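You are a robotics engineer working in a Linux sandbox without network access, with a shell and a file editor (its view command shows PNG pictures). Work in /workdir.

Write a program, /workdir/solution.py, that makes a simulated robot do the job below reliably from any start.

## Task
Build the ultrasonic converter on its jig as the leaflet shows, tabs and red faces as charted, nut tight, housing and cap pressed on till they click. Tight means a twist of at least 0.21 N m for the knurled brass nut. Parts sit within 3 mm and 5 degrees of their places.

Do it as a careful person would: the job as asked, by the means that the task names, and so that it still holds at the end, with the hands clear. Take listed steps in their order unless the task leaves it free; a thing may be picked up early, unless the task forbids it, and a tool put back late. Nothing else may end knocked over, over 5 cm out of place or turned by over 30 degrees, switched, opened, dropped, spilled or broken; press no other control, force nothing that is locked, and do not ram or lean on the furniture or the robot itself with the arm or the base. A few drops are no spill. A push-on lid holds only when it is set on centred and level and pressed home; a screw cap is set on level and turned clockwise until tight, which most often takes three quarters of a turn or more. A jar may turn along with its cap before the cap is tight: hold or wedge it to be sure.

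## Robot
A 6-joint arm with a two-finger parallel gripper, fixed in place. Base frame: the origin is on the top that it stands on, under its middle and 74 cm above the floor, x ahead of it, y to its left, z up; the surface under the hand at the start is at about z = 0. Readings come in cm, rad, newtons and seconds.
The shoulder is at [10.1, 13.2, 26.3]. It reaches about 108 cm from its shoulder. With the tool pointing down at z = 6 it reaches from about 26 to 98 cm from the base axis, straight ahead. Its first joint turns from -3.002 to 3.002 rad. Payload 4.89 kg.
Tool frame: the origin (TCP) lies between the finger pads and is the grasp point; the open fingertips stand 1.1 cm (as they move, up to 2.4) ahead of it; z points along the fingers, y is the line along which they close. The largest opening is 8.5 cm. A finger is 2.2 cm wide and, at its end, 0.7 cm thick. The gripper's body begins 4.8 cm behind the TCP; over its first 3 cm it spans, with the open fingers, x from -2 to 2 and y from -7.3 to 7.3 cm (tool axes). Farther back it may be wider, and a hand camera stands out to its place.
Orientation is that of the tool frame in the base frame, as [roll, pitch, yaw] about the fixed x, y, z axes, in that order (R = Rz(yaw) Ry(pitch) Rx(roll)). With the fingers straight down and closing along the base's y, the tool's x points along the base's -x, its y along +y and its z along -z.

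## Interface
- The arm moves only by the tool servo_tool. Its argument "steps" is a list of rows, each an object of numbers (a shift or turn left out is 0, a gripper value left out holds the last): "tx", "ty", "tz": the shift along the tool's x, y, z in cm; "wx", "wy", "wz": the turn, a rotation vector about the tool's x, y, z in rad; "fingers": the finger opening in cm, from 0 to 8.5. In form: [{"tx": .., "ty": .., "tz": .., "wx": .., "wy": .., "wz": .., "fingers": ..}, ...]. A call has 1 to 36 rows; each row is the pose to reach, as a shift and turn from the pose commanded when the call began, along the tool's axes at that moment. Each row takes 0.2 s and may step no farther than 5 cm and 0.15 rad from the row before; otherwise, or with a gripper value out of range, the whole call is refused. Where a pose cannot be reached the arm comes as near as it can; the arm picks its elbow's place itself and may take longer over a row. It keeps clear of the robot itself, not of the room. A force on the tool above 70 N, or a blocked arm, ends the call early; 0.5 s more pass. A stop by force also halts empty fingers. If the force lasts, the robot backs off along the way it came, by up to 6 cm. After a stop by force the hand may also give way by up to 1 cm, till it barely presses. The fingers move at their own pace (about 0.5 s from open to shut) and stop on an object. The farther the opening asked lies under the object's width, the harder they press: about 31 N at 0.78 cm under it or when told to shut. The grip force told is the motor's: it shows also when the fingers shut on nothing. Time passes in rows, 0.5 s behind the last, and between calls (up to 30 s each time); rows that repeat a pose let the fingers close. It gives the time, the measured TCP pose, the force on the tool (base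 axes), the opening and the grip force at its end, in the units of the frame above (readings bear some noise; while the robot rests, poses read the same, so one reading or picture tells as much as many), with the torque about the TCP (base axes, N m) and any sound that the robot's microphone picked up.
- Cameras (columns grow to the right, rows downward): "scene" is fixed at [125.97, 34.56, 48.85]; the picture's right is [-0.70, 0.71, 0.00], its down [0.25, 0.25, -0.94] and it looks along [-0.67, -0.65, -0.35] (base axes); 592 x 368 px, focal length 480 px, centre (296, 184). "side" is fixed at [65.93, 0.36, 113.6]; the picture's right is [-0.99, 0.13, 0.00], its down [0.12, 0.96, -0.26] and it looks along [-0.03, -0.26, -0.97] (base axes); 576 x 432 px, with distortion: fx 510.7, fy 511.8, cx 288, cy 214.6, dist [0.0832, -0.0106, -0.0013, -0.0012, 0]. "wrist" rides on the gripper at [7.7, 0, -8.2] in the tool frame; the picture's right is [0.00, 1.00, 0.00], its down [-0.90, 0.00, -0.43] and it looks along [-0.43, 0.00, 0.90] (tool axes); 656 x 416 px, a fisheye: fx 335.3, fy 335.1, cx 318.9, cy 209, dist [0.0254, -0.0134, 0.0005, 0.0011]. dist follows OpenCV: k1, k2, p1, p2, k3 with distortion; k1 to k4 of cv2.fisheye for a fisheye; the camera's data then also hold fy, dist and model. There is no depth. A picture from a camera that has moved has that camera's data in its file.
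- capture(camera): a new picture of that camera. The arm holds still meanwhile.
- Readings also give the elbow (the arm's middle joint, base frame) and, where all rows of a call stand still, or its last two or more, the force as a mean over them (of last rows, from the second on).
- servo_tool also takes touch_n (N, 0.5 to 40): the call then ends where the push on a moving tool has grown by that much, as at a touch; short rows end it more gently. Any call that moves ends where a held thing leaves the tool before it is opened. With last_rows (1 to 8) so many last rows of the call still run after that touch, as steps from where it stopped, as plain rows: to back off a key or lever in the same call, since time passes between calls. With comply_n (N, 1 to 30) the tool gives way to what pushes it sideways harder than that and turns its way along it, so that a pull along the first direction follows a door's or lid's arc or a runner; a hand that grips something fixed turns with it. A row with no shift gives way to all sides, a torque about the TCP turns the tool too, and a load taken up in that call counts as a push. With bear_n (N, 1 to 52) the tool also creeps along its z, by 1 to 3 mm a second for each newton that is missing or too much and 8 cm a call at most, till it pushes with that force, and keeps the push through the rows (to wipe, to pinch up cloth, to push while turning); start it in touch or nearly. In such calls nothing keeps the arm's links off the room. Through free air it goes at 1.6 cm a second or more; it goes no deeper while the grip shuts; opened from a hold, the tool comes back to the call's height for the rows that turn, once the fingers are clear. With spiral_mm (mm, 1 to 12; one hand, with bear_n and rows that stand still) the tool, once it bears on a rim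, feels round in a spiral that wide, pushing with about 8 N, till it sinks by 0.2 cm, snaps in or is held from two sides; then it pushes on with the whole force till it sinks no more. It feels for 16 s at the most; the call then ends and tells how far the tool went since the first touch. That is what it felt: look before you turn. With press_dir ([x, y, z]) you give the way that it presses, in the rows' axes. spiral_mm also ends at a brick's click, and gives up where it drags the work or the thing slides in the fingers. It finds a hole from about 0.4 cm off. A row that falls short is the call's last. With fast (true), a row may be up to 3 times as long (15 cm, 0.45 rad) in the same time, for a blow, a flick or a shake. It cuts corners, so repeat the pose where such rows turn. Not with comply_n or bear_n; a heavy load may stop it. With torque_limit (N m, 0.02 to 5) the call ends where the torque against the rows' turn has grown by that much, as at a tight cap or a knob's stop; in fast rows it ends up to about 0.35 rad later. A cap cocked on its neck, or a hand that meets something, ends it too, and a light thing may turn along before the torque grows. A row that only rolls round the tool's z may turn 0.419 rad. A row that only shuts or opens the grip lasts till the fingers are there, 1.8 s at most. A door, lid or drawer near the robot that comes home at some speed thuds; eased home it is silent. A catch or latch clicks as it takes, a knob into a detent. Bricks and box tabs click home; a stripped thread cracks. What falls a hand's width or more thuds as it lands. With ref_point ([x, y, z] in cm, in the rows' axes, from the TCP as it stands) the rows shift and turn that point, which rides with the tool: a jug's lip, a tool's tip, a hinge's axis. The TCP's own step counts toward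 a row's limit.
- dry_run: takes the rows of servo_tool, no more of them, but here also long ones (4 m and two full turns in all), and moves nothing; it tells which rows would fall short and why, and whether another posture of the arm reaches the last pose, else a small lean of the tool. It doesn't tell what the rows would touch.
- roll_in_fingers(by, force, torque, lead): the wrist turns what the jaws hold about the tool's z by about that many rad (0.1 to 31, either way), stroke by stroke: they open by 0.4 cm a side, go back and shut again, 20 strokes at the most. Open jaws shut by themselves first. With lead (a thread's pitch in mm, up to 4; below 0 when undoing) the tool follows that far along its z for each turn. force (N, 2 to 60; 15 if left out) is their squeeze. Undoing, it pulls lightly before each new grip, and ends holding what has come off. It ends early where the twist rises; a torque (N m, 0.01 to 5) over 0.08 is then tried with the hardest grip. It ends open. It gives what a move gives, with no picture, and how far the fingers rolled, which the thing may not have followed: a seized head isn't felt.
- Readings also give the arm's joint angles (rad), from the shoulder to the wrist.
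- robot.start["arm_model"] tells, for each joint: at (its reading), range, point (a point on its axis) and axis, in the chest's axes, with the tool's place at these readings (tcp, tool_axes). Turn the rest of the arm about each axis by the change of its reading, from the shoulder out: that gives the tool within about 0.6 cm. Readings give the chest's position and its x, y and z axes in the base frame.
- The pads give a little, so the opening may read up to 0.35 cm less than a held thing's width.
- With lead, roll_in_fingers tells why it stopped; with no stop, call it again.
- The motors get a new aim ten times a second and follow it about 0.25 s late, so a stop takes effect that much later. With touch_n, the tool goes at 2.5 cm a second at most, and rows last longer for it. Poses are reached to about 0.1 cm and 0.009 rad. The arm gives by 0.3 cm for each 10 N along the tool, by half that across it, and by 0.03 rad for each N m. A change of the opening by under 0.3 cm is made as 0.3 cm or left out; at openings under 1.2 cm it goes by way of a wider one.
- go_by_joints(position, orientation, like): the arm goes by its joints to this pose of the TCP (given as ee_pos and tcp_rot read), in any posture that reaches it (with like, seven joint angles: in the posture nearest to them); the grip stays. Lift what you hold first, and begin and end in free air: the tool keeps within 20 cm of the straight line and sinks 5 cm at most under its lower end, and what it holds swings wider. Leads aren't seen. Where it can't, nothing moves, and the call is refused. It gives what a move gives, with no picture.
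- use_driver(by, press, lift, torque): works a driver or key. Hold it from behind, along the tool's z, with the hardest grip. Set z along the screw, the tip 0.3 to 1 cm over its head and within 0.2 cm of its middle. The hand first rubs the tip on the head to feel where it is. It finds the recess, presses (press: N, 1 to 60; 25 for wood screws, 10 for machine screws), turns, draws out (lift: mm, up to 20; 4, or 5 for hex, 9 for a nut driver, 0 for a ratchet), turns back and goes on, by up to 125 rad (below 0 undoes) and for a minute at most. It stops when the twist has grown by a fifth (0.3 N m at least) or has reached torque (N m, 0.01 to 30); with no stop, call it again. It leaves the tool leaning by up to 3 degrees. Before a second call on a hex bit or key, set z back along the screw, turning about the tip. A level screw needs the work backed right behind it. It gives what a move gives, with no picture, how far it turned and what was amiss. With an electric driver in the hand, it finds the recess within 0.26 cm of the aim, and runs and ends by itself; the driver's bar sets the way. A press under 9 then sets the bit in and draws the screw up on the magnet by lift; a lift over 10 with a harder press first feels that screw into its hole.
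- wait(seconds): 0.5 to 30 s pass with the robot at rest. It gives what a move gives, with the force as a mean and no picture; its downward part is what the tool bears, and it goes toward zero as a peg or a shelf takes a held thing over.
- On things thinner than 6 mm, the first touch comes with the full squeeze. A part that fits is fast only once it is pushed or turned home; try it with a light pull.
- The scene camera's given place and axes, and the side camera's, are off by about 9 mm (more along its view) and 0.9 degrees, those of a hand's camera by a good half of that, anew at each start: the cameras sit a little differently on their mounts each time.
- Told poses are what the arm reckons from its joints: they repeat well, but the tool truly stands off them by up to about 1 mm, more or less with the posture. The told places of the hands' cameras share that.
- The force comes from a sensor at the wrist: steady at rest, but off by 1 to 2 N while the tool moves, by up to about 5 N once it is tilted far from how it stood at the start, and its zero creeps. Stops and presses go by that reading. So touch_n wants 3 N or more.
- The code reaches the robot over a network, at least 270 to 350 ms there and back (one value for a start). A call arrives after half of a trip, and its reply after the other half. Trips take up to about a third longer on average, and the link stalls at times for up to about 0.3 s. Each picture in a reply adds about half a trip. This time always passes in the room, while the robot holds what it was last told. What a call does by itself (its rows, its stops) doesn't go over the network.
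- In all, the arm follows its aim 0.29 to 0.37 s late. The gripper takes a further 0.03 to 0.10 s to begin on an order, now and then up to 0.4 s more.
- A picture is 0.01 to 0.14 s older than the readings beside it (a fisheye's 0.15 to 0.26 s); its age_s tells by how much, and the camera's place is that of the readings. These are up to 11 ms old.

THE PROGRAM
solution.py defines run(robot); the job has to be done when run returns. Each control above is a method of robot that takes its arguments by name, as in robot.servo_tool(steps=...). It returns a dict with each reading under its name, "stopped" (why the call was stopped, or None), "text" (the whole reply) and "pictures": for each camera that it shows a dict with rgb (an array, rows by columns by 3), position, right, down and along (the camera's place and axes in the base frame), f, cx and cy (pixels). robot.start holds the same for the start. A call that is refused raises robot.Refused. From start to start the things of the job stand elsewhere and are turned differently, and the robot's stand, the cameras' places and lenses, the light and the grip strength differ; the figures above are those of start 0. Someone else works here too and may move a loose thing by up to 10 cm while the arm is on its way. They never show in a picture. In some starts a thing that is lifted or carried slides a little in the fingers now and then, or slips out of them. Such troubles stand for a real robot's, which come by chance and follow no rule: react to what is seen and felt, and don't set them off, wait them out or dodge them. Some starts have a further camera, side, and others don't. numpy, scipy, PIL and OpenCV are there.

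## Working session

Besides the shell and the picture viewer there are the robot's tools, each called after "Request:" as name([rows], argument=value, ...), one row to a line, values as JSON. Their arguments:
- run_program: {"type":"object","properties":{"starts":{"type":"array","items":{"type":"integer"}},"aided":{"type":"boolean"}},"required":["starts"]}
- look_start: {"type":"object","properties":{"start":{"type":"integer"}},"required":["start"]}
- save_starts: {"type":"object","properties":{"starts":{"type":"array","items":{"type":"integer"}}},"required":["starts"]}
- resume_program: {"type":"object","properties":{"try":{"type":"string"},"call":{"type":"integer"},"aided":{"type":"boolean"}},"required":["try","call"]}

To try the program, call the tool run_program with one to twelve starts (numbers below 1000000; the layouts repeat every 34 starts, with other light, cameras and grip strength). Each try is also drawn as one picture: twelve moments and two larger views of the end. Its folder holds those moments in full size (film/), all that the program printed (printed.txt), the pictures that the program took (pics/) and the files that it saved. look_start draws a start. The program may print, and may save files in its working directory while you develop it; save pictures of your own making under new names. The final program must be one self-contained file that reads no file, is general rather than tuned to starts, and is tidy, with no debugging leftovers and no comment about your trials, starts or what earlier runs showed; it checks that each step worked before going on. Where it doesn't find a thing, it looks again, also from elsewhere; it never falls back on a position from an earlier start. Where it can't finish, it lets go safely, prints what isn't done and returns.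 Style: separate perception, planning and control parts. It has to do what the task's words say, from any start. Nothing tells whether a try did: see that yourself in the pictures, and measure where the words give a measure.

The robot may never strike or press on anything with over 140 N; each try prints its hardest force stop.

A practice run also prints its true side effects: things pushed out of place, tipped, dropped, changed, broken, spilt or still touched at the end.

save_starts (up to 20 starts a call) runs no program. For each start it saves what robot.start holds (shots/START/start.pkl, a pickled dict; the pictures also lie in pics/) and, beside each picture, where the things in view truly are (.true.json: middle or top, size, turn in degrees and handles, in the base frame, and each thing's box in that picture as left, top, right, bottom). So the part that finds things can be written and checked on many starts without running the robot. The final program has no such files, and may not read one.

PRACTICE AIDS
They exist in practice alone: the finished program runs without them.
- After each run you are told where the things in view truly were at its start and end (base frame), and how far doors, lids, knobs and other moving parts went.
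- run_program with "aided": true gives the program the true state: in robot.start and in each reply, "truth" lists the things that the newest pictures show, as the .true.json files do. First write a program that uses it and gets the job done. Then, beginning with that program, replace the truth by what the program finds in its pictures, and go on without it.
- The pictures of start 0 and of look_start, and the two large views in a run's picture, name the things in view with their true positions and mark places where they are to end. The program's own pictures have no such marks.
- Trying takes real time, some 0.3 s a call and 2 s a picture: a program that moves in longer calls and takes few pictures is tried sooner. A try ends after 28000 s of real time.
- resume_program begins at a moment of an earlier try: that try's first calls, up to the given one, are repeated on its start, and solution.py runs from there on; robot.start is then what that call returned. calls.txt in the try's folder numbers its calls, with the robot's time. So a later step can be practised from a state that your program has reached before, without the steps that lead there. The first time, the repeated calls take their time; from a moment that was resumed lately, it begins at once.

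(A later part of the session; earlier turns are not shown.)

```bash
cd /workdir/dev; cat src/p_control.py src/r_look.py
```

```text
# ----------------------------------------------------------------------------
# Control
# ----------------------------------------------------------------------------

GIVE = 0.03     # of the arm, in cm for each N along the tool
NUDGES = [np.zeros(3)] + [size * heading(k * 2 * np.pi / 6 + offset)
                          for size, offset in ((0.08, 0.0), (0.16, 0.5)) for k in (0, 3, 1, 4, 2, 5)]


class Hand:
    """Turns poses in the base frame into the robot's calls, and keeps its last readings."""

    def __init__(self, robot):
        self.robot = robot
        self.clicks = 0
        self._note(robot.start)

    def _note(self, reply):
        self.reply = reply
        self.pose = Pose(np.array(reply["ee_pos"], float), Rotation.from_euler("xyz", reply["tcp_rot"]).as_matrix())
        self.joints = np.delete(reply["joint angles"], 2)
        self.opening = reply["grip_width"]
        self.clicks += any(sound in str(reply.get("heard")) for sound in ("snap", "click"))
        stopped = reply.get("stopped")
        if stopped and "left the tool" in stopped:
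            raise Dropped("it slipped out of the fingers")
        return stopped

    def _rows(self, poses):
        rows = []
        for pose in poses:
            step = self.pose.inverse() @ pose
            values = np.r_[step.p, Rotation.from_matrix(step.R).as_rotvec()]
            rows.append(dict(zip(("tx", "ty", "tz", "wx", "wy", "wz"), map(float, values))))
        return rows

    def follow(self, poses, opening=None, **options):
        """Go through the poses; tells whether the hand got to the last one unhindered."""
        poses = list(poses)
        while poses:
            poses = line(self.pose, poses[0], 4.9, 0.147)[:-1] + poses
            count = next((i for i, pose in enumerate(poses[:34]) if self.pose.angle_to(pose) > 2.8), 34)
            batch, poses = poses[:count], poses[count:]
            rows = self._rows(batch + batch[-1:])
            if opening is not None:
                rows[0]["fingers"] = float(np.clip(opening, 0, 8.5))
            if (self._note(self.robot.servo_tool(steps=rows, **options))
                    or np.linalg.norm(self.pose.p - batch[-1].p) > 1.0 or self.pose.angle_to(batch[-1]) > 0.06):
                return False
        return True

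    def straight(self, goal, step=3.0, **options):
        return self.follow(line(self.pose, goal, step), **options)

    def shift(self, by, step=3.0, **options):
        return self.straight(self.pose.shifted(by), step, **options)

    def feel_down(self, goal, step, touch, slack=0.15, ceiling=np.inf):
        """Lower the hand to a pose; where it snags below the ceiling, ease off and try again a little to the side.

        Gives the sideways shift with which it got there, or None."""
        for nudge in NUDGES:
            aim = goal.shifted(nudge)
            if nudge.any():
                self.shift(0.3 * UP)
                self.straight(aim.shifted((self.pose.p[2] - aim.p[2]) * UP))
            if self.straight(aim, step, touch_n=touch) or self.pose.p[2] - goal.p[2] < slack:
                return nudge
            if self.pose.p[2] > ceiling:
                break
        return None

    def fingers(self, opening):
        self._note(self.robot.servo_tool(steps=[{"fingers": float(np.clip(opening, 0, 8.5))}] * 3))

    def holds(self, width):
        return self.reply["grip_force"] > 5 and abs(self.opening - width) < 0.55

    def press_home(self, forces):
        """Push along the fingers, harder each time, till something clicks; tells whether it did."""
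        clicks = self.clicks
        for force in forces:
            self._note(self.robot.servo_tool(steps=[{"tz": 0.0}] * 12, bear_n=force))
            self._note(self.robot.servo_tool(steps=[{"tz": -GIVE * abs(self.reply["contact_force"][2])}] * 2))
            if self.clicks > clicks:
                return True
        return False

    def screw(self, by, torque, lead):
        """Turn a nut in the fingers; tells whether the twist rose to the torque."""
        stopped = self._note(self.robot.roll_in_fingers(by=by, force=20, torque=torque, lead=lead))
        return "twist" in (stopped or "")

    def picture(self):
        return self.robot.capture(camera="wrist")["pictures"]["wrist"]


# ----------------------------------------------------------------------------
# The job: getting about and looking
# ----------------------------------------------------------------------------

SURE, DOUBTFUL = 0.45, 0.2      # scores of a sighting


class Scout:
    """Moves the hand through free air, and keeps the picture of the bench up to date."""

    def __init__(self, robot):
        self.hand = Hand(robot)
        self.bench = Bench()
        self.mount = None
        self.grasp = None

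    def look(self):
        return View(self.hand.picture(), self.mount, self.hand.pose, self.hand.opening)

    def travel(self, goal, opening=None):
        """Go to a pose by a free way; tells whether the hand got there."""
        width = self.hand.opening if opening is None else opening
        path = plan_path(self.hand.joints, goal, width, self.bench.solids(), self.grasp and self.grasp.load)
        return path is not None and self.hand.follow(path, opening)

    def look_at(self, target, distance, tilts=(0, 0.3, -0.3, 0.6, -0.6, 0.85), facings=None):
        """A view of a point from the handiest place, in a list that is empty if there is none."""
        for tool in find_viewpoints(self.bench, self.hand.joints, target, distance, tilts, facings)[:4]:
            if self.travel(tool, 8.5):
                return [self.look()]
        return []

    def find_jig(self):
        """Look for the jig where the start pictures hint at it, else all round; then measure it."""
        hints = [hint for picture in self.hand.robot.start["pictures"].values() for hint in spot_jig(View(picture))]
        hints = [bearing(pose.p - SHOULDER) for score, pose in sorted(hints, key=lambda h: -h[0])[:2] if score > 0.6]
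        for way in hints + list(np.radians([0, -45, -90, 45, 90, -115, 115])):
            lookout = Pose(SHOULDER + 38 * heading(way) + 8 * UP, pointing_down(way + np.pi, -0.2))
            if self.travel(lookout, 8.5):
                for score, rough in spot_jig(self.look())[:1]:
                    views = self._measure_jig(rough) if score > 0.72 else None
                    if views:
                        return views
        raise Trouble("the jig was not found")

    def _place_jig(self, jig):
        """Until the leaflet and the chart are measured, keep off all the bench's back."""
        self.bench.jig = jig
        self.bench.cards = [jig @ Pose.level([x, 13, 0]) for x in (-40, 0, 40)]

    def _measure_jig(self, rough):
        self._place_jig(rough)
        views = []
        for way, (distance, tilt) in enumerate(((24, 0.0), (20, -0.3), (28, -0.3), (23, 0.15), (19, -0.15))):
            facings = rough.yaw + np.pi * (0.4 * way + np.array([0, 0.15, -0.15]))
            views += self.look_at(rough.out(5 * UP), distance, (tilt, tilt / 2), facings)
        fit = calibrate(views)
        if fit is None or fit.support < 0.55:
            return None
        self.mount = fit.mount
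        for view in views:
            view.remount(fit.mount)
        self._place_jig(fit.pose)
        return views

    def survey(self):
        """Find the jig, the leaflet, the chart, the boards and the parts."""
        views = self.find_jig()
        bench = self.bench
        side = np.sign(bench.jig.into(SHOULDER)[0])
        for x, y in ((38, -2), (19, -6), (0, 0), (-19, -6), (-38, -2)):
            views += self.look_at(bench.jig.out([side * x, y, 0]), 40)
        for x in (25, -25, 0, None):
            cards = find_cards(views, bench.jig)
            if len(cards) == 2:
                bench.cards = cards
                break
            views += [] if x is None else self.look_at(bench.jig.out([x, 10, 0]), 42)
        self.search({step.kind for step in LEAFLET}, views, bench.jig.p, 100, any_way=False)
        bench.pegs = [Cylinder.between(Pose(t.pose.p * [1, 1, 0]), max(0.8, t.kind.radius - 0.6), BOARD[2], PEG_LEVEL)
                      for t in bench.loose if t.foot > BOARD[2]]

    def missing(self, kind):
        there = self.bench.loose + self.bench.built
        return sum(step.kind is kind for step in LEAFLET) - sum(thing.kind is kind for thing in there)

    def search(self, kinds, views, around, spread, any_way=True):
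        """Look from more and more places, at first near `around`, till no part of these kinds is missing."""
        fresh, tried, doubted = list(views), [], []
        for count in range(16):
            if fresh:
                self._place_boards(find_boards(views, self.bench))
                self._take_stock(kinds, fresh, views, any_way or count > 7, doubted)
            if not any(self.missing(kind) for kind in kinds):
                return
            tried.append(least_seen(views, self.bench, around, spread, tried))
            fresh = self.look_at(tried[-1], 32)
            views += fresh

    def _place_boards(self, boards):
        """Note the boards; what stands on one that has been moved has gone with it."""
        bench = self.bench
        for board in boards:
            old = min(bench.boards, key=lambda b: level_gap(b.p, board.p), default=None)
            if old is None or (len(bench.boards) < 2 and level_gap(old.p, board.p) > 12):
                bench.boards.append(board)
            elif 1.2 < level_gap(old.p, board.p) < 12:
                board = Pose.level(board.p, old.yaw + wrap(2 * (board.yaw - old.yaw)) / 2)
                for item in bench.pegs + bench.loose:
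                    if (np.abs(old.into(item.pose.p))[:2] < BOARD[:2]).all():
                        item.pose = board @ old.inverse() @ item.pose
                old.p, old.R = board.p, board.R

    def _take_stock(self, kinds, fresh, views, any_way, doubted):
        bench = self.bench
        sightings = [s for kind in kinds if self.missing(kind)
                     for s in find_parts(fresh, views, kind, bench, any_way, self.missing(kind))]
        for sighting in sorted(sightings, key=lambda s: -s.score):
            thing = sighting.thing
            if sighting.score < DOUBTFUL or not self.missing(thing.kind) or bench.is_taken(thing):
                continue
            if sighting.score > SURE and not any_way and thing.kind is not HOUSING:
                self._note_loose(thing, views)
            elif sum(t.kind is thing.kind and level_gap(t.pose.p, thing.pose.p) < 2 for t in doubted) < 1:
                doubted.append(thing)
                self.examine(thing, any_way)

    def examine(self, thing, any_way=True):
        """Look closely at a supposed part from two or three sides, and note it if it is there."""
        bench, target = self.bench, thing.pose.p
        distance = 21 + thing.kind.height / 2
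        views = self.look_at(target, distance)
        for swing in (2.2, -2.2) if any_way else (2.2,):
            side = bearing(self.hand.pose.R[:, 0]) + swing + np.array([0, 0.5, -0.5])
            views += self.look_at(target, distance, (-0.25, 0.0, 0.6), side)
        for sighting in find_parts(views, views, thing.kind, bench, any_way)[:1]:
            if sighting.score > 0.75 * SURE:
                self._note_loose(sighting.thing, views)

    def _note_loose(self, thing, views):
        others = self.bench.fixtures()
        self.bench.loose.append(with_tab(best_views(views, thing.pose.p + UP, others), thing, others).thing)
```

```bash
cd /workdir/dev; cat src/s_job.py; cat drill.py dr.py f9.py
```

```text
# ----------------------------------------------------------------------------
# The job: fetching parts
# ----------------------------------------------------------------------------

class Fetcher(Scout):
    """Takes parts and sets them down."""

    def __init__(self, robot):
        super().__init__(robot)
        self.last_seen = None

    def fetch(self, step):
        """Take a part so that it can go on its seat."""
        doubts = 0
        for _ in range(12):
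            things = self._stock(step)
            plan = next((p for p in islice(plan_handling(self.bench, things, step), 16)
                         if self.travel(backed(p.grasp.tool, STANDOFF), p.grasp.opening)), None)
            if plan is None:
                doubts += 1
                if doubts > 2 or things[0].on_bolt:
                    raise Trouble("the hand can't get at it")
                self._lose(things[0])
            elif self._is_there(plan.thing) and self._take(plan.thing, plan.grasp.following(plan.thing)):
                if plan.parking is None:
                    return
                self.park(plan.parking)
        raise Trouble("it could not be taken")

    def _stock(self, step):
        """The loose parts that will do for a step, the handiest first; missing ones are looked for."""
        bench = self.bench
        if self.last_seen is not None or not any(t.kind is step.kind for t in bench.loose):
            around, self.last_seen = bench.jig.p if self.last_seen is None else self.last_seen, None
            self.search({step.kind}, [], around, 8)
        things = [t for t in bench.loose if t.kind is step.kind]
        if not things:
            raise Trouble("it was not found")
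        things.sort(key=lambda t: (not t.is_way_up(step), t.lean))
        return [t for t in things if t.on_bolt] or things

    def _lose(self, thing):
        self.bench.loose.remove(thing)
        self.last_seen = thing.pose.p

    def _is_there(self, thing):
        """Look at a part again from where the hand stands off; tells whether it is about where it was."""
        if thing.on_bolt:
            return True
        sighting = confirm(self.look(), thing, self.bench)
        if sighting.score < 0.7 * SURE:
            self._lose(thing)
            return False
        before, thing.pose = thing.pose, sighting.thing.pose
        return np.linalg.norm(thing.pose.p - before.p) + 3 * thing.pose.angle_to(before) < 0.8

    def reach_in(self, tool):
        """Bring the open fingers round a part; tells whether they got there."""
        hand = self.hand
        if hand.straight(backed(tool, 2.5), touch_n=8) and not hand.straight(tool, 0.3, touch_n=5):
            hand.shift(0.2 * UP)
        return np.linalg.norm(hand.pose.p - tool.p) < 0.4

    def _take(self, thing, grasp):
        hand = self.hand
        if self.reach_in(grasp.tool):
            hand.fingers(grasp.width - (0.9 if thing.kind is HOUSING else 0.5))
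        if not hand.holds(grasp.width):
            hand.fingers(grasp.opening)
            hand.straight(backed(grasp.tool, STANDOFF))
            self._lose(thing)
            if thing.on_bolt:
                raise Dropped("it could not be gripped")
            return False
        self.bench.loose.remove(thing)
        load = hand.pose.inverse() @ grasp.tool @ grasp.load.pose
        shift = (grasp.load.pose.p - load.p) * [0, 1, 0]
        self.grasp = replace(grasp, load=thing.at(load.shifted(shift)))
        self.look()
        hand.follow(line(hand.pose, grasp.way_out[0], 0.5) + line(*grasp.way_out, 2))
        return True

    def check_load(self):
        """Look at the held part and note how it lies in the fingers; gives the view."""
        if not self.hand.holds(self.grasp.width):
            raise Dropped("it is no longer in the fingers")
        view = self.look()
        self.held = fit_held(view, self.held)
        return view

    @property
    def held(self):
        return self.grasp.load.at(self.hand.pose @ self.grasp.load.pose)

    @held.setter
    def held(self, thing):
        self.grasp = replace(self.grasp, load=thing.at(self.hand.pose.inverse() @ thing.pose))

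    def let_go(self):
        self.hand.fingers(self.grasp.opening)
        thing, self.grasp = self.held, None
        return thing

    def note_drop(self):
        """Open the fingers, in case the part still hangs in them, and draw back from where it fell."""
        hand = self.hand
        if self.grasp is not None:
            self.last_seen = self.let_go().pose.p * [1, 1, 0]
        if hand.pose.p[2] < 9:
            hand.straight(backed(hand.pose, 5), touch_n=8)

    def park(self, place):
        """Set the held part down gently."""
        hand = self.hand
        if place is None or not self.travel(holding(self.grasp.load, place).shifted(3 * UP)):
            raise Trouble("there is no way to a free spot")
        self.check_load()
        tool = holding(self.grasp.load, place)
        hand.straight(tool.shifted(0.8 * UP), touch_n=6)
        thing = self.lower(tool.p[2] - 0.5, 0.08)
        if thing.lean < 0.2 or thing.lean > 1.45:
            self.bench.loose.append(levelled(thing, self.bench))
        else:
            self.last_seen = thing.pose.p

    def lower(self, height, step):
        """Lower the held part till it touches, let go and draw back; gives the part."""
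        hand = self.hand
        hand.shift((height - hand.pose.p[2]) * UP, step, touch_n=3)
        hand.shift(0.12 * UP)
        thing = self.let_go()
        hand.straight(backed(hand.pose, STANDOFF), 1.5)
        return thing

    def put_aside(self, step):
        """Park the held part the way up that it is."""
        self.park(plan_parking(self.bench, self.grasp, level_tilts(self.grasp, self.held), step))


# ----------------------------------------------------------------------------
# The job: building
# ----------------------------------------------------------------------------

PITCH = 0.15            # of the bolt's thread
THREAD_START = 12.4     # the nut's foot, set on the bolt but not yet turned
TIGHT = 0.33            # N m
TAB_SLACK = np.radians(3.1)
PUSHES = {HOUSING: (20, 30, 42), CAP: (14, 20, 28)}


class Builder(Fetcher):
    """Goes through the leaflet's steps."""

    def do(self, step):
        """Bring a part to its seat and see that it is home; take it off and try again if it is not."""
        for _ in range(8):
            try:
                fastened = self._bring(step)
            except Dropped as trouble:
                print(f"{step.name}: {trouble}")
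                self.note_drop()
                fastened = False
            if self.last_seen is not None and level_gap(self.last_seen, self.bench.jig.p) > 8:
                continue
            thing, home = self._inspect(step, fastened)
            if step.kind in FASTENED and not home and thing is not None and sits_square(thing, step):
                thing, home = self._inspect(step, self._fasten(step, thing))
            self.last_seen = self.bench.jig.p if thing is None else None
            if home:
                self.bench.built.append(Thing(step.kind, self.bench.jig @ step.seat))
                return
            self.bench.loose += [] if thing is None else [thing]
        raise Trouble("it did not go home")

    def _bring(self, step):
        """Fetch a part and set it on; tells whether it clicked or got tight."""
        fit = {NUT: self._screw_on, HOUSING: self._press_on, CAP: self._press_on}.get(step.kind, self._stack)
        for _ in range(3):
            self.fetch(step)
            for _ in range(2):
                seat = plan_fitting(self.bench, self.grasp, step) if fits_on(step, self.grasp, 0.2) else None
                try:
                    if seat is not None:
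                        return fit(step, seat, self._aim(step, seat))
                except Snagged as trouble:
                    print(f"{step.name}: {trouble}")
                    self.hand.shift(max(0.0, step.foot + hover_rise(step) - self.held.foot) * UP, 0.4, touch_n=14)
                    self.check_load()
                    if isinstance(trouble, UpsideDown):
                        step = replace(step, face=1)
                        self.held = self.held.flipped() if self.held.is_way_up(step) else self.held
            self.put_aside(step)
        raise Trouble("it could not be set on")

    def _aim(self, step, seat):
        """Hover over the seat and look; gives the tool pose that has the held part right on it."""
        rise = hover_rise(step) * UP
        tool = holding(self.grasp.load, self.bench.jig @ seat)
        if not self.travel(tool.shifted(rise + 1.5 * UP)):
            raise Snagged("there is no way to the jig")
        for _ in range(3):
            self.hand.straight(tool.shifted(rise), touch_n=8)
            view = self.check_load()
            before, tool = tool, holding(self.grasp.load, find_seat(view, self.bench, self.held, step) @ seat)
            if before.angle_to(tool) > 0.2:
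                raise Snagged("it has turned in the fingers")
            if level_gap(before.p, tool.p) < 0.3 and before.angle_to(tool) < 0.05:
                break
        return tool

    def _thread_on(self, step, seat, tool):
        """Feel the part over the bolt's tip and the sleeve's rim, and down to where it is let go."""
        hand = self.hand
        end = THREAD_START - step.foot if step.kind is NUT else release_gap(self.grasp, seat)
        ledges = [BOLT_TOP] + [SEAT + SLEEVE.height] * (step.kind in (ELECTRODE, RING))
        for ledge in np.array(ledges) - step.foot:
            hand.straight(tool.shifted((ledge + 0.3) * UP), 0.5, touch_n=4)
            touch = tool.p[2] + ledge
            nudge = hand.feel_down(tool.shifted(max(ledge - 0.5, end) * UP), 0.07, 3.5, ceiling=touch + 0.2)
            if nudge is None:
                self.held = self.held.at(self.held.pose.shifted(-np.clip(hand.pose.p[2] - touch, 0, 1) * UP))
                raise Snagged("it does not go on the bolt")
            tool = tool.shifted(nudge)
        if hand.feel_down(tool.shifted(end * UP), 0.2, 9, 0.25) is None:
            raise Snagged("it does not go down the bolt")

    def _stack(self, step, seat, tool):
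        self._thread_on(step, seat, tool)
        self.look()
        self.let_go()
        return False

    def _screw_on(self, step, seat, tool):
        self._thread_on(step, seat, tool)
        self.hand.shift(-0.9 * UP, 0.1, touch_n=4)
        if self.held.foot < THREAD_START - 0.6:
            raise UpsideDown("it slides over the thread")
        return self._tighten(step, self.let_go().foot)

    def _tighten(self, step, foot):
        """Turn down the nut that is between the open fingers, keeping upright over the bolt."""
        hand = self.hand
        seated = self.bench.jig.out((step.foot + NUT.grip + fingertip(2 * NUT.radius)) * UP)
        rise = foot - step.foot
        for _ in range(6):
            hand.straight(Pose(seated + rise * UP, pointing_down(bearing(hand.pose.R[:, 0]))), touch_n=8)
            if hand.screw(4 * np.pi, TIGHT, 10 * PITCH):
                return hand.opening > 2 * NUT.radius
            rise = max(hand.pose.p[2] - seated[2], -0.1)
        return False

    def _press_on(self, step, seat, tool):
        hand, clicks = self.hand, self.hand.clicks
        start, pace = (0.3, 0.25) if step.kind is HOUSING else (1.0, 0.07)
        hand.straight(tool.shifted((hover_rise(step) - 0.6) * UP), 0.5, touch_n=6)
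        if hand.feel_down(tool.shifted(start * UP), pace, 5) is None:
            raise Snagged("it does not go on")
        clicked = hand.clicks > clicks or hand.press_home(PUSHES[step.kind])
        self.let_go()
        return clicked

    def _fasten(self, step, thing):
        """Tighten a nut that already sits on the bolt, or press housing or cap home with the fingertips."""
        hand, thing = self.hand, thing.at(self.bench.jig @ step.seat.shifted((thing.foot - step.foot) * UP))
        for grasp in islice(find_grasps(self.bench, thing, partial(fits_on, step)), 4):
            if step.kind is NUT:
                if self.travel(backed(grasp.tool, STANDOFF), grasp.opening) and self.reach_in(grasp.tool):
                    return self._tighten(step, thing.foot)
                continue
            top = thing.pose.out((step.kind.height / 2 + CONNECTOR[1] * (step.kind is HOUSING)) * UP)
            tool = Pose(top + fingertip(0) * UP, grasp.tool.R)
            if self.travel(tool.shifted(3 * UP)):
                hand.fingers(0)
                hand.straight(tool.shifted(-0.5 * UP), 0.15, touch_n=4)
                return hand.press_home(PUSHES[step.kind])
        return False

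    def _inspect(self, step, fastened):
        """Look at the stack from up to three sides; gives the part if it is on the bolt, and whether it is home."""
        hand, bench = self.hand, self.bench
        hand.shift(max(step.foot + hover_rise(step) + 3.5 - hand.pose.p[2], 1.0) * UP, 1.5)
        seat, views = bench.jig @ step.seat, [self.look()]
        first = bearing(hand.pose.R[:, 0]) if step.tab is None else seat.yaw + 2.4
        for swing in (0.0, 1.5, 3.5):
            side = first + swing
            views += self.look_at(seat.p, 20 + step.kind.height / 2, (-0.3, -0.15, 0.0), side + np.array([0, 0.3, -0.3]))
            sighting = find_on_bolt(views, step, bench)
            thing = sighting.thing if sighting.score > 0.75 * SURE else None
            print(step.name, "%.2f" % sighting.score, seat.into(sighting.thing.pose.p), np.degrees([sighting.thing.lean, wrap(sighting.thing.pose.yaw - seat.yaw)]))
            if thing is not None and is_seated(thing, step, seat, fastened):
                return thing, True
        return thing, False

    def give_up(self, step):
        """Set down what is in the fingers, on a free spot if there is a way to one."""
        try:
            if self.grasp is not None:
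                self.put_aside(step)
        except Dropped:
            self.note_drop()
        except Trouble:
            self.lower(0.0, 0.3)

    def stand_clear(self):
        self.hand.straight(backed(self.hand.pose, 6), touch_n=8)


def sits_square(thing, step):
    """Whether a part stands level and the right way up, low enough to be fastened from there."""
    return thing.lean < 0.08 and thing.is_way_up(step) and -0.5 < thing.foot - step.foot < 1.4


def is_seated(thing, step, seat, fastened):
    """Whether a part on the bolt is as the leaflet and the chart have it."""
    if step.kind in FASTENED:
        return fastened and sits_square(thing, step) and thing.foot - step.foot < 0.4
    return (sits_square(thing, step) and thing.foot - step.foot < 0.25
            and (step.tab is None or abs(wrap(thing.pose.yaw - seat.yaw)) < TAB_SLACK))


def run(robot):
    builder = Builder(robot)
    left = list(LEAFLET)
    try:
        builder.survey()
        while left:
            builder.do(left[0])
            left.pop(0)
        print("The converter is built.")
    except (Trouble, robot.Refused) as trouble:
        print(f"Stopped at the {left[0].name}: {trouble}. Not done: {', '.join(step.name for step in left)}.")
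        builder.give_up(left[0])
    builder.stand_clear()

# ---- drop drill (development only)
class Drill(Builder):
    skip=()
    def _stock(self,step):
        things=[t for t in super()._stock(step) if t not in self.skip]
        if not things: raise Trouble('it was not found')
        return things
    def drop(self,step,rng):
        hand=self.hand
        if rng.random()<0.45:
            mode='lift'; goal=Pose(hand.pose.p+np.r_[rng.uniform(-2.5,2.5,2),0],hand.pose.R@turn([0,rng.uniform(-.25,.25),0]))
            path=line(hand.pose,goal); k=len(path)-1; path+=[goal]*2
        else:
            mode='travel'; seat=plan_fitting(self.bench,self.grasp,step) or step.seat
            tool=holding(self.grasp.load,self.bench.jig@seat).shifted((hover_rise(step)+1.5)*UP)
            path=plan_path(hand.joints,tool,hand.opening,self.bench.solids(),self.grasp.load) or [hand.pose]*2
            k=int(rng.integers(len(path))); path=path[:k+3]
        if k>10: hand.follow(path[:k-5]); path=path[k-5:]; k=5
        rows=hand._rows(path+path[-1:]); rows[k]['fingers']=min(8.5,self.grasp.width+0.7)
        try: hand._note(self.hand.robot.servo_tool(steps=rows))
        except Dropped: pass
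        print(f'{step.name} DROP {mode} at call {len(hand.robot.log)-1}',hand.pose.p)
    def do(self,step,rng,count):
        self.skip=self.done[:]
        for k in range(count+1):
            n=len(self.hand.robot.log)
            for _ in range(4):
                try: self.fetch(step); break
                except Dropped: self.note_drop(); print(step.name,'slipped')
            if k: print(f'{step.name} OK in {len(self.hand.robot.log)-n} calls')
            self.skip=list(self.bench.loose)
            if k<count:
                try: self.drop(step,rng)
                except Dropped: pass
                self.note_drop()
                if level_gap(self.last_seen,self.bench.jig.p)<8:
                    thing,home=self._inspect(step,False)
                    if thing is not None: self.last_seen=None; self.bench.loose.append(thing)
        self.put_aside(step); self.done+=[t for t in self.bench.loose if t not in self.skip]
def _run(robot):
    B=Drill(robot); B.done=[]; B.survey(); rng=np.random.default_rng(int(abs(B.bench.jig.p[0])*1000)); bad=set()
    for i,count in DRILL:
        step=LEAFLET[i]
        if step.kind in bad: continue
        try: B.do(step,rng,count)
        except (Trouble,robot.Refused) as t:
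            print(f'{step.name}: FAIL {t} at call {len(robot.log)-1}'); bad.add(step.kind); B.last_seen=None
            try: B.give_up(step)
            except Trouble: B.grasp=None
            B.last_seen=None
DRILL=[(0,1),(1,1),(2,1),(3,1),(4,1),(5,1),(9,1),(10,1),(11,1),(12,2),(13,1)]
from lib import *
import re
def drops(run):
    L=load(run); out=[]
    lines=open('/workdir/runs/%s/diag.txt'%run).read().split('\n')
    for k,l in enumerate(lines):
        m=re.match(r'(.*) DROP (\w+) at call (\d+)',l)
        if not m: continue
        name,mode,i=m.group(1),m.group(2),int(m.group(3)); K=[s for s in LEAFLET if s.name==name][0].kind
        res=next((x for x in lines[k+1:] if ' OK ' in x or 'FAIL' in x),'')
        P=np.array(L[i][2]['ee_pos']); known=None; land=None
        for j in range(i+1,min(i+60,len(L))):
            if L[j][0]!='capture': continue
            B=thaw(L[j][2]['state']['bench']); known=known or [t.pose.p for t in B.loose if t.kind is K]+[np.zeros(3)]
            T=[x for x in L[j][2].get('truth',[]) if KINDS.get(x['name']) is K and min(level_gap(x['centre'],p) for p in known)>1]
            if T: land=T[0]; break
        out.append((name,mode,i,P,land,B,res))
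    return out
if __name__=='__main__':
  for run in sys.argv[2:]:
    for name,mode,i,P,x,B,res in drops(run):
        n=re.search(r'OK in (\d+)',res)
        if n and int(n.group(1))<int(sys.argv[1]): continue
        c=np.array(x['centre']) if x else P
        print(run[9:],i,name,mode,'z%.0f'%P[2],'->',x and (x['centre'],int(x['yaw']),x['tilt']),'d%.0f'%level_gap(c,P),'jig',B.jig.into(c)[:2].round(0),'cov%d%d'%(B.covers(c),B.covers(c,2)),'|',res.replace(name,''))
from e3 import *
from sol import _raw_grasps
def state(run,i,kind):
    L=load(run); V=[v for v in rviews(L) if v.index<=i]; B=V[-1].bench
    fresh=[v for v in V[-3:]]
    S=find_parts(fresh,fresh,kind,B,True); th=with_tab(fresh,S[0].thing,B.fixtures()).thing
    q=np.delete([x for x in L[:i+1] if 'ee_pos' in x[2]][-1][2]['joint angles'],2)
    return L,fresh,B,th,S[0].score,q
def why2(B,th,rolls=(0.0,)):
    others=B.solids(); out=[]
    for tilt in TILTS:
        C=Counter()
        for g in [g for r in rolls for g in _raw_grasps(th,tilt,r,0.7,others)]:
            tool=g.tool; st=[tool,backed(tool,3),backed(tool,STANDOFF),*g.way_out]
            if not all(joints_for(p) is not None for p in st): C['ik']+=1
            elif finger_room(tool,g.opening,th.solids())<=0.05: C['self']+=1
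            elif finger_room(tool,g.width,others)<=0.03: C['closed']+=1
            elif not all(finger_room(p,g.opening,others)>=0.05 for p in st): C['fing']+=1
            elif not all(arm_room(joints_for(p),others)>=1 for p in st): C['arm']+=1
            else: C['OK']+=1
        if C: out.append('%d:%s'%(round(np.degrees(tilt)),','.join('%s%d'%kv for kv in C.items())))
    print('   ',' '.join(out))
CASES=[('020_start16',70,0),('020_start16',284,5),('020_start19',230,4),('020_start21',69,0),('020_start28',136,1),('020_start28',310,10)]
if __name__=='__main__':
    ims=[]
    for run,i,k in CASES:
        step=LEAFLET[k]; L,V,B,th,sc,q=state(run,i,step.kind)
        print(run,i,step.name,'%.2f'%sc,th.pose.p,th.pose.axis,'lean %.0f'%np.degrees(th.lean)); why2(B,th)
        t0=time.time(); P=list(islice(plan_handling(B,[th],step),3)); print('    plans',len(P),'%.1fs'%(time.time()-t0))
        v=V[1]; ims.append(crop(draw(canvas(v,3),v,partial(part_outline,th.kind),th.pose,3),v,th.pose.p,100,3))
    sheet(ims,3)
```

```bash
cd /workdir/dev; ./mk.sh; cat dev_wrap.py; cat lib.py; cat calls.py; cat e1.py; cat e6.py; cat ed.py
```

```text
# ---- dev harness
import pickle, traceback, time as _time, sys as _sys
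np.set_printoptions(precision=2,suppress=True,linewidth=200)
class Rec:
    def __init__(s,robot):
        s.r=robot; s.start=robot.start; s.Refused=robot.Refused; s.log=[('start',{},dict(robot.start),'')]; s.states=[]
    def __getattr__(s,name):
        f=getattr(s.r,name)
        def call(**kw):
            fr=_sys._getframe(1); names=[]; step=''; B=None
            while fr:
                if fr.f_code.co_name=='run': break
                names.append(fr.f_code.co_name)
                if fr.f_code.co_name=='do': step=fr.f_locals['step'].name
                if isinstance(fr.f_locals.get('self'),Scout): B=fr.f_locals['self']
                fr=fr.f_back
            tag=step+':'+'/'.join(n for n in names[::-1] if n not in('do','follow','picture','<genexpr>','<listcomp>'))
            r=f(**kw); d=dict(r)
            if name!='capture': d.pop('truth',None); d.pop('pictures',None)
            elif B is not None: d['state']=_freeze(B)
            s.log.append((name,kw,d,tag)); return r
        return call
    def save(s): pickle.dump(s.log,open('log.pkl','wb'))
def _plain(x):
    if isinstance(x,Kind): return ('Kind',x.name)
    if hasattr(x,'__dataclass_fields__'): return (type(x).__name__,{k:_plain(getattr(x,k)) for k in x.__dataclass_fields__})
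    if isinstance(x,list): return [_plain(y) for y in x]
    return x.copy() if isinstance(x,np.ndarray) else x
def _freeze(B): return {k:_plain(v) for k,v in vars(B).items() if k not in('hand','report')}
import builtins as _b
def print(*a):
    m=' '.join(map(str,a)); open('diag.txt','a').write(m+'\n')
    if ':' in m or 'built' in m: _b.print(m)
_run=run
def run(robot):
    R=Rec(robot)
    try: _run(R)
    except BaseException: traceback.print_exc(file=_sys.stdout)
    finally: R.save()
from sol import *
import pickle,time,glob,os,sys
np.set_printoptions(precision=2,suppress=True,linewidth=200)
KINDS={'white insulating sleeve':SLEEVE,'copper electrode':ELECTRODE,'piezo ring':RING,'steel back mass':MASS,'thick washer':WASHER,'knurled brass nut':NUT,'black converter housing':HOUSING,'red dust cap':CAP}
def load(d): return pickle.load(open((d if d[0]=='/' else '/workdir/runs/'+d)+'/log.pkl','rb'))
def views(L,tag=None,mount=None):
    out=[]; s=L[0][2]
    for i,(n,k,d,t) in enumerate(L):
        if 'ee_pos' in d: s=d
        if n=='capture' and 'wrist' in d['pictures'] and (tag is None or t.startswith(tag)):
            v=View(d['pictures']['wrist'],mount,Pose(np.array(s['ee_pos']),Rotation.from_euler('xyz',s['tcp_rot']).as_matrix()),s['grip_width'])
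            v.truth=d.get('truth',[]); v.tag=t; v.index=i; v.raw=d['pictures']['wrist']['rgb']; out.append(v)
    return out
def canvas(v,sc=1): return cv2.resize(np.clip(v.image,0,255).astype(np.uint8),None,fx=sc,fy=sc,interpolation=cv2.INTER_CUBIC)
def dots(im,v,P,sc=1,col=(255,255,0),r=10):
    for u in v.project(P): cv2.circle(im,tuple(np.round(((np.clip(u,-99,999)+.5)*sc-.5)*16).astype(int)),r,col,-1,cv2.LINE_AA,4)
    return im
def draw(im,v,outline,pose,sc=1,col=(255,255,0)):
    P=pose.out(outline(pose.into(v.pose.p))[:,:3]); return dots(im,v,P[v.shows(P)],sc,col)
def crop(im,v,p,half,sc=1):
    u=(v.project(np.array(p,float))*sc).astype(int); h=int(half*sc); im=np.pad(im,((h,h),(h,h),(0,0))); u=np.clip(u,0,[im.shape[1]-2*h,im.shape[0]-2*h]); return np.ascontiguousarray(im[u[1]:u[1]+2*h,u[0]:u[0]+2*h])
def text(im,s): cv2.putText(im,s,(3,12),0,.42,(255,255,0)); return im
def sheet(ims,cols,out='/workdir/v/a.png'):
    h=max(i.shape[0] for i in ims); w=max(i.shape[1] for i in ims)
    ims=[np.pad(i,((0,h-i.shape[0]),(0,w-i.shape[1]),(0,0))) for i in ims]
    while len(ims)%cols: ims.append(ims[0]*0)
    cv2.imwrite(out,np.vstack([np.hstack(ims[i:i+cols]) for i in range(0,len(ims),cols)])[...,::-1])

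def cached(s):
    fn='/workdir/dev/cache/%s.pkl'%s
    name='013_start%d'%s if isinstance(s,int) else s
    L=load(name); V=views(L)
    if not os.path.exists(fn):
        os.makedirs('/workdir/dev/cache',exist_ok=True)
        f=calibrate([v for v in V if v.tag=='jig'][-5:]); pickle.dump((f.pose.p,f.pose.R,f.mount),open(fn,'wb'))
    p,R,m=pickle.load(open(fn,'rb'))
    for v in V: v.remount(m)
    T={}
    for v in V:
        for x in v.truth: T[(x['name'],tuple(x['centre']))]=x
    return Pose(p,R),V,list(T.values())
STARTS=[0,1,3,4,5,6,7,8,9,10,11]
M0=np.array([0.02,-0.21,0.44,-0.011,0.006,-0.002])
def old(run):
    out=[]
    for r in pickle.load(open('/workdir/runs/%s_start0/log.pkl'%run,'rb')):
        if 'wrist' not in r['pictures']: continue
        s=r['state']; v=View(r['pictures']['wrist'],M0,Pose(np.array(s['ee_pos']),Rotation.from_euler('xyz',s['tcp_rot']).as_matrix()),s['grip_width']); v.tag=r['tag']; v.truth=r.get('truth',[]); out.append(v)
    return out
def true_thing(x):
    K=KINDS[x['name']]; c=np.array(x['centre'],float); yaw=np.radians(x['yaw'])
    if K is HOUSING and x['tilt']==90:
        a=heading(yaw); return Thing(K,Pose(np.r_[(c-0.65*a)[:2],2.85],np.stack([-UP,np.cross(a,-UP),a],1)))
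    if K is ELECTRODE: c=c-0.25*heading(yaw)
    c[2]=x['foot_top_z'][0]+K.height/2
    return Thing(K,Pose(c,turn(yaw*UP)@turn([np.radians(x['tilt']),0,0])))

import sol as _sol
ALLK={k.name:k for k in KINDS.values()}
def thaw(x):
    if isinstance(x,tuple) and len(x)==2 and x[0]=='Kind': return ALLK[x[1]]
    if isinstance(x,tuple) and len(x)==2 and isinstance(x[1],dict):
        C=getattr(_sol,x[0]); return C(**{k:thaw(x[1].get(k)) for k in C.__dataclass_fields__})
    if isinstance(x,list): return [thaw(y) for y in x]
    return x
def rviews(L,pat=''):
    import re
    out=[]
    for v in views(L):
        if re.search(pat,v.tag):
            st={k:thaw(x) for k,x in L[v.index][2].get('state',{}).items()}
            v.st=st; v.bench=st.get('bench'); v.grasp=st.get('grasp')
            if st.get('mount') is not None: v.remount(st['mount'])
            out.append(v)
    return out
def last(s): return os.path.basename(sorted(glob.glob('/workdir/runs/*_start%d'%s))[-1])
from lib import *
import re
L=load(sys.argv[1] if '_' in sys.argv[1] else last(int(sys.argv[1]))); pat=sys.argv[2] if len(sys.argv)>2 else ''
lo,hi=(map(int,sys.argv[3].split('-')) if len(sys.argv)>3 else (0,9999))
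for i,(n,k,d,t) in enumerate(L):
    if re.search(pat,t) and lo<=i<=hi:
        st=[s for s in LEAFLET if t.startswith(s.name+':')]
        t=re.sub(r'/straight|/look$|fetch/|look_at/|_','',t.split(':')[1])[-28:]
        if n=='capture':
            T=[x for x in d.get('truth',[]) if st and KINDS.get(x['name']) is st[0].kind]; T.sort(key=lambda x:np.linalg.norm(np.array(x['centre'])-P))
            print(i,t,'PIC',*[(x['centre'],int(x['yaw']),x['tilt']) for x in T[:2] if np.linalg.norm(np.array(x['centre'])-P)<30]); continue
        P=np.array(d['ee_pos']); R=Rotation.from_euler('xyz',d['tcp_rot']).as_matrix()
        print(i,t,P,'t%d'%np.degrees(np.arccos(-R[2,2])),'Fz',d['contact_force'][2],'w',d['grip_width'],int(d['grip_force']),(d.get('stopped') or '')[8:50],d.get('heard') or '')
        continue
    if 'ee_pos' in d: P=np.array(d['ee_pos'])
from lib import *
def endstate(run):
    L=load(run); v=rviews(L)[-1]; last=[x for x in L if 'ee_pos' in x[2]]
    d=last[-2][2]   # before stand clear
    return L,v,np.delete(d['joint angles'],2),d
if __name__=='__main__':
    L,v,q,d=endstate('016_start4')
    B=v.bench; print(B.jig.p,np.degrees(B.jig.yaw),[(c.p,np.degrees(c.yaw)) for c in B.cards],[b.p for b in B.boards])
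    th=levelled(v.grasp.load.at(v.hand@v.grasp.load.pose),B); th.pose.p[:2]=[9.4,-57.1]
    B.loose.append(th); print(th.pose.p, q, d['ee_pos'])
    step=LEAFLET[12]
    for k,p in enumerate(islice(plan_handling(B,th,step),8)):
        g=backed(p.grasp.tool,STANDOFF)
        print(k,p.parking is None,g.p,joints_for(g),plan_path(q,g,p.grasp.opening,B.solids()) is not None)
    t=arm_at(q)[0]; print('room at start',finger_room(t,7.2,B.solids()),arm_room(q,B.solids()))
from lib import *
import re
for run in sys.argv[1:]:
    L=load(run)
    for i,(n,k,d,t) in enumerate(L):
        if 'left the tool' in (d.get('stopped') or ''):
            K=[s for s in LEAFLET if t.startswith(s.name+':')][0].kind
            row=int(re.search(r'row (\d+)',d['stopped']).group(1)); P=np.array(d['ee_pos'])
            def near(rng):
                for j in rng:
                    T=[x for x in L[j][2].get('truth',[]) if KINDS.get(x['name']) is K] if L[j][0]=='capture' else []
                    T.sort(key=lambda x:level_gap(x['centre'],P))
                    if T: return j,T[0]['centre'],T[0]['yaw'],T[0]['tilt']
            print(run[4:],i,t.split(':')[0],t.split('/')[-1],'row',row,'of',len(k['steps']),P,'w',L[i-1][2].get('grip_width',L[i-2][2].get('grip_width')),d['grip_width'],d.get('heard'),'before',near(range(i-1,0,-1)),'after',near(range(i+1,len(L))))
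def sub(fn,old,new,cnt=1):
    s=open('/workdir/dev/src/'+fn).read(); assert old in s,(fn,old); open('/workdir/dev/src/'+fn,'w').write(s.replace(old,new,cnt))
def between(fn,start,end,new):
    s=open('/workdir/dev/src/'+fn).read(); i=s.index(start); j=s.index(end,i+1) if end else len(s); open('/workdir/dev/src/'+fn,'w').write(s[:i]+new+s[j:])
```

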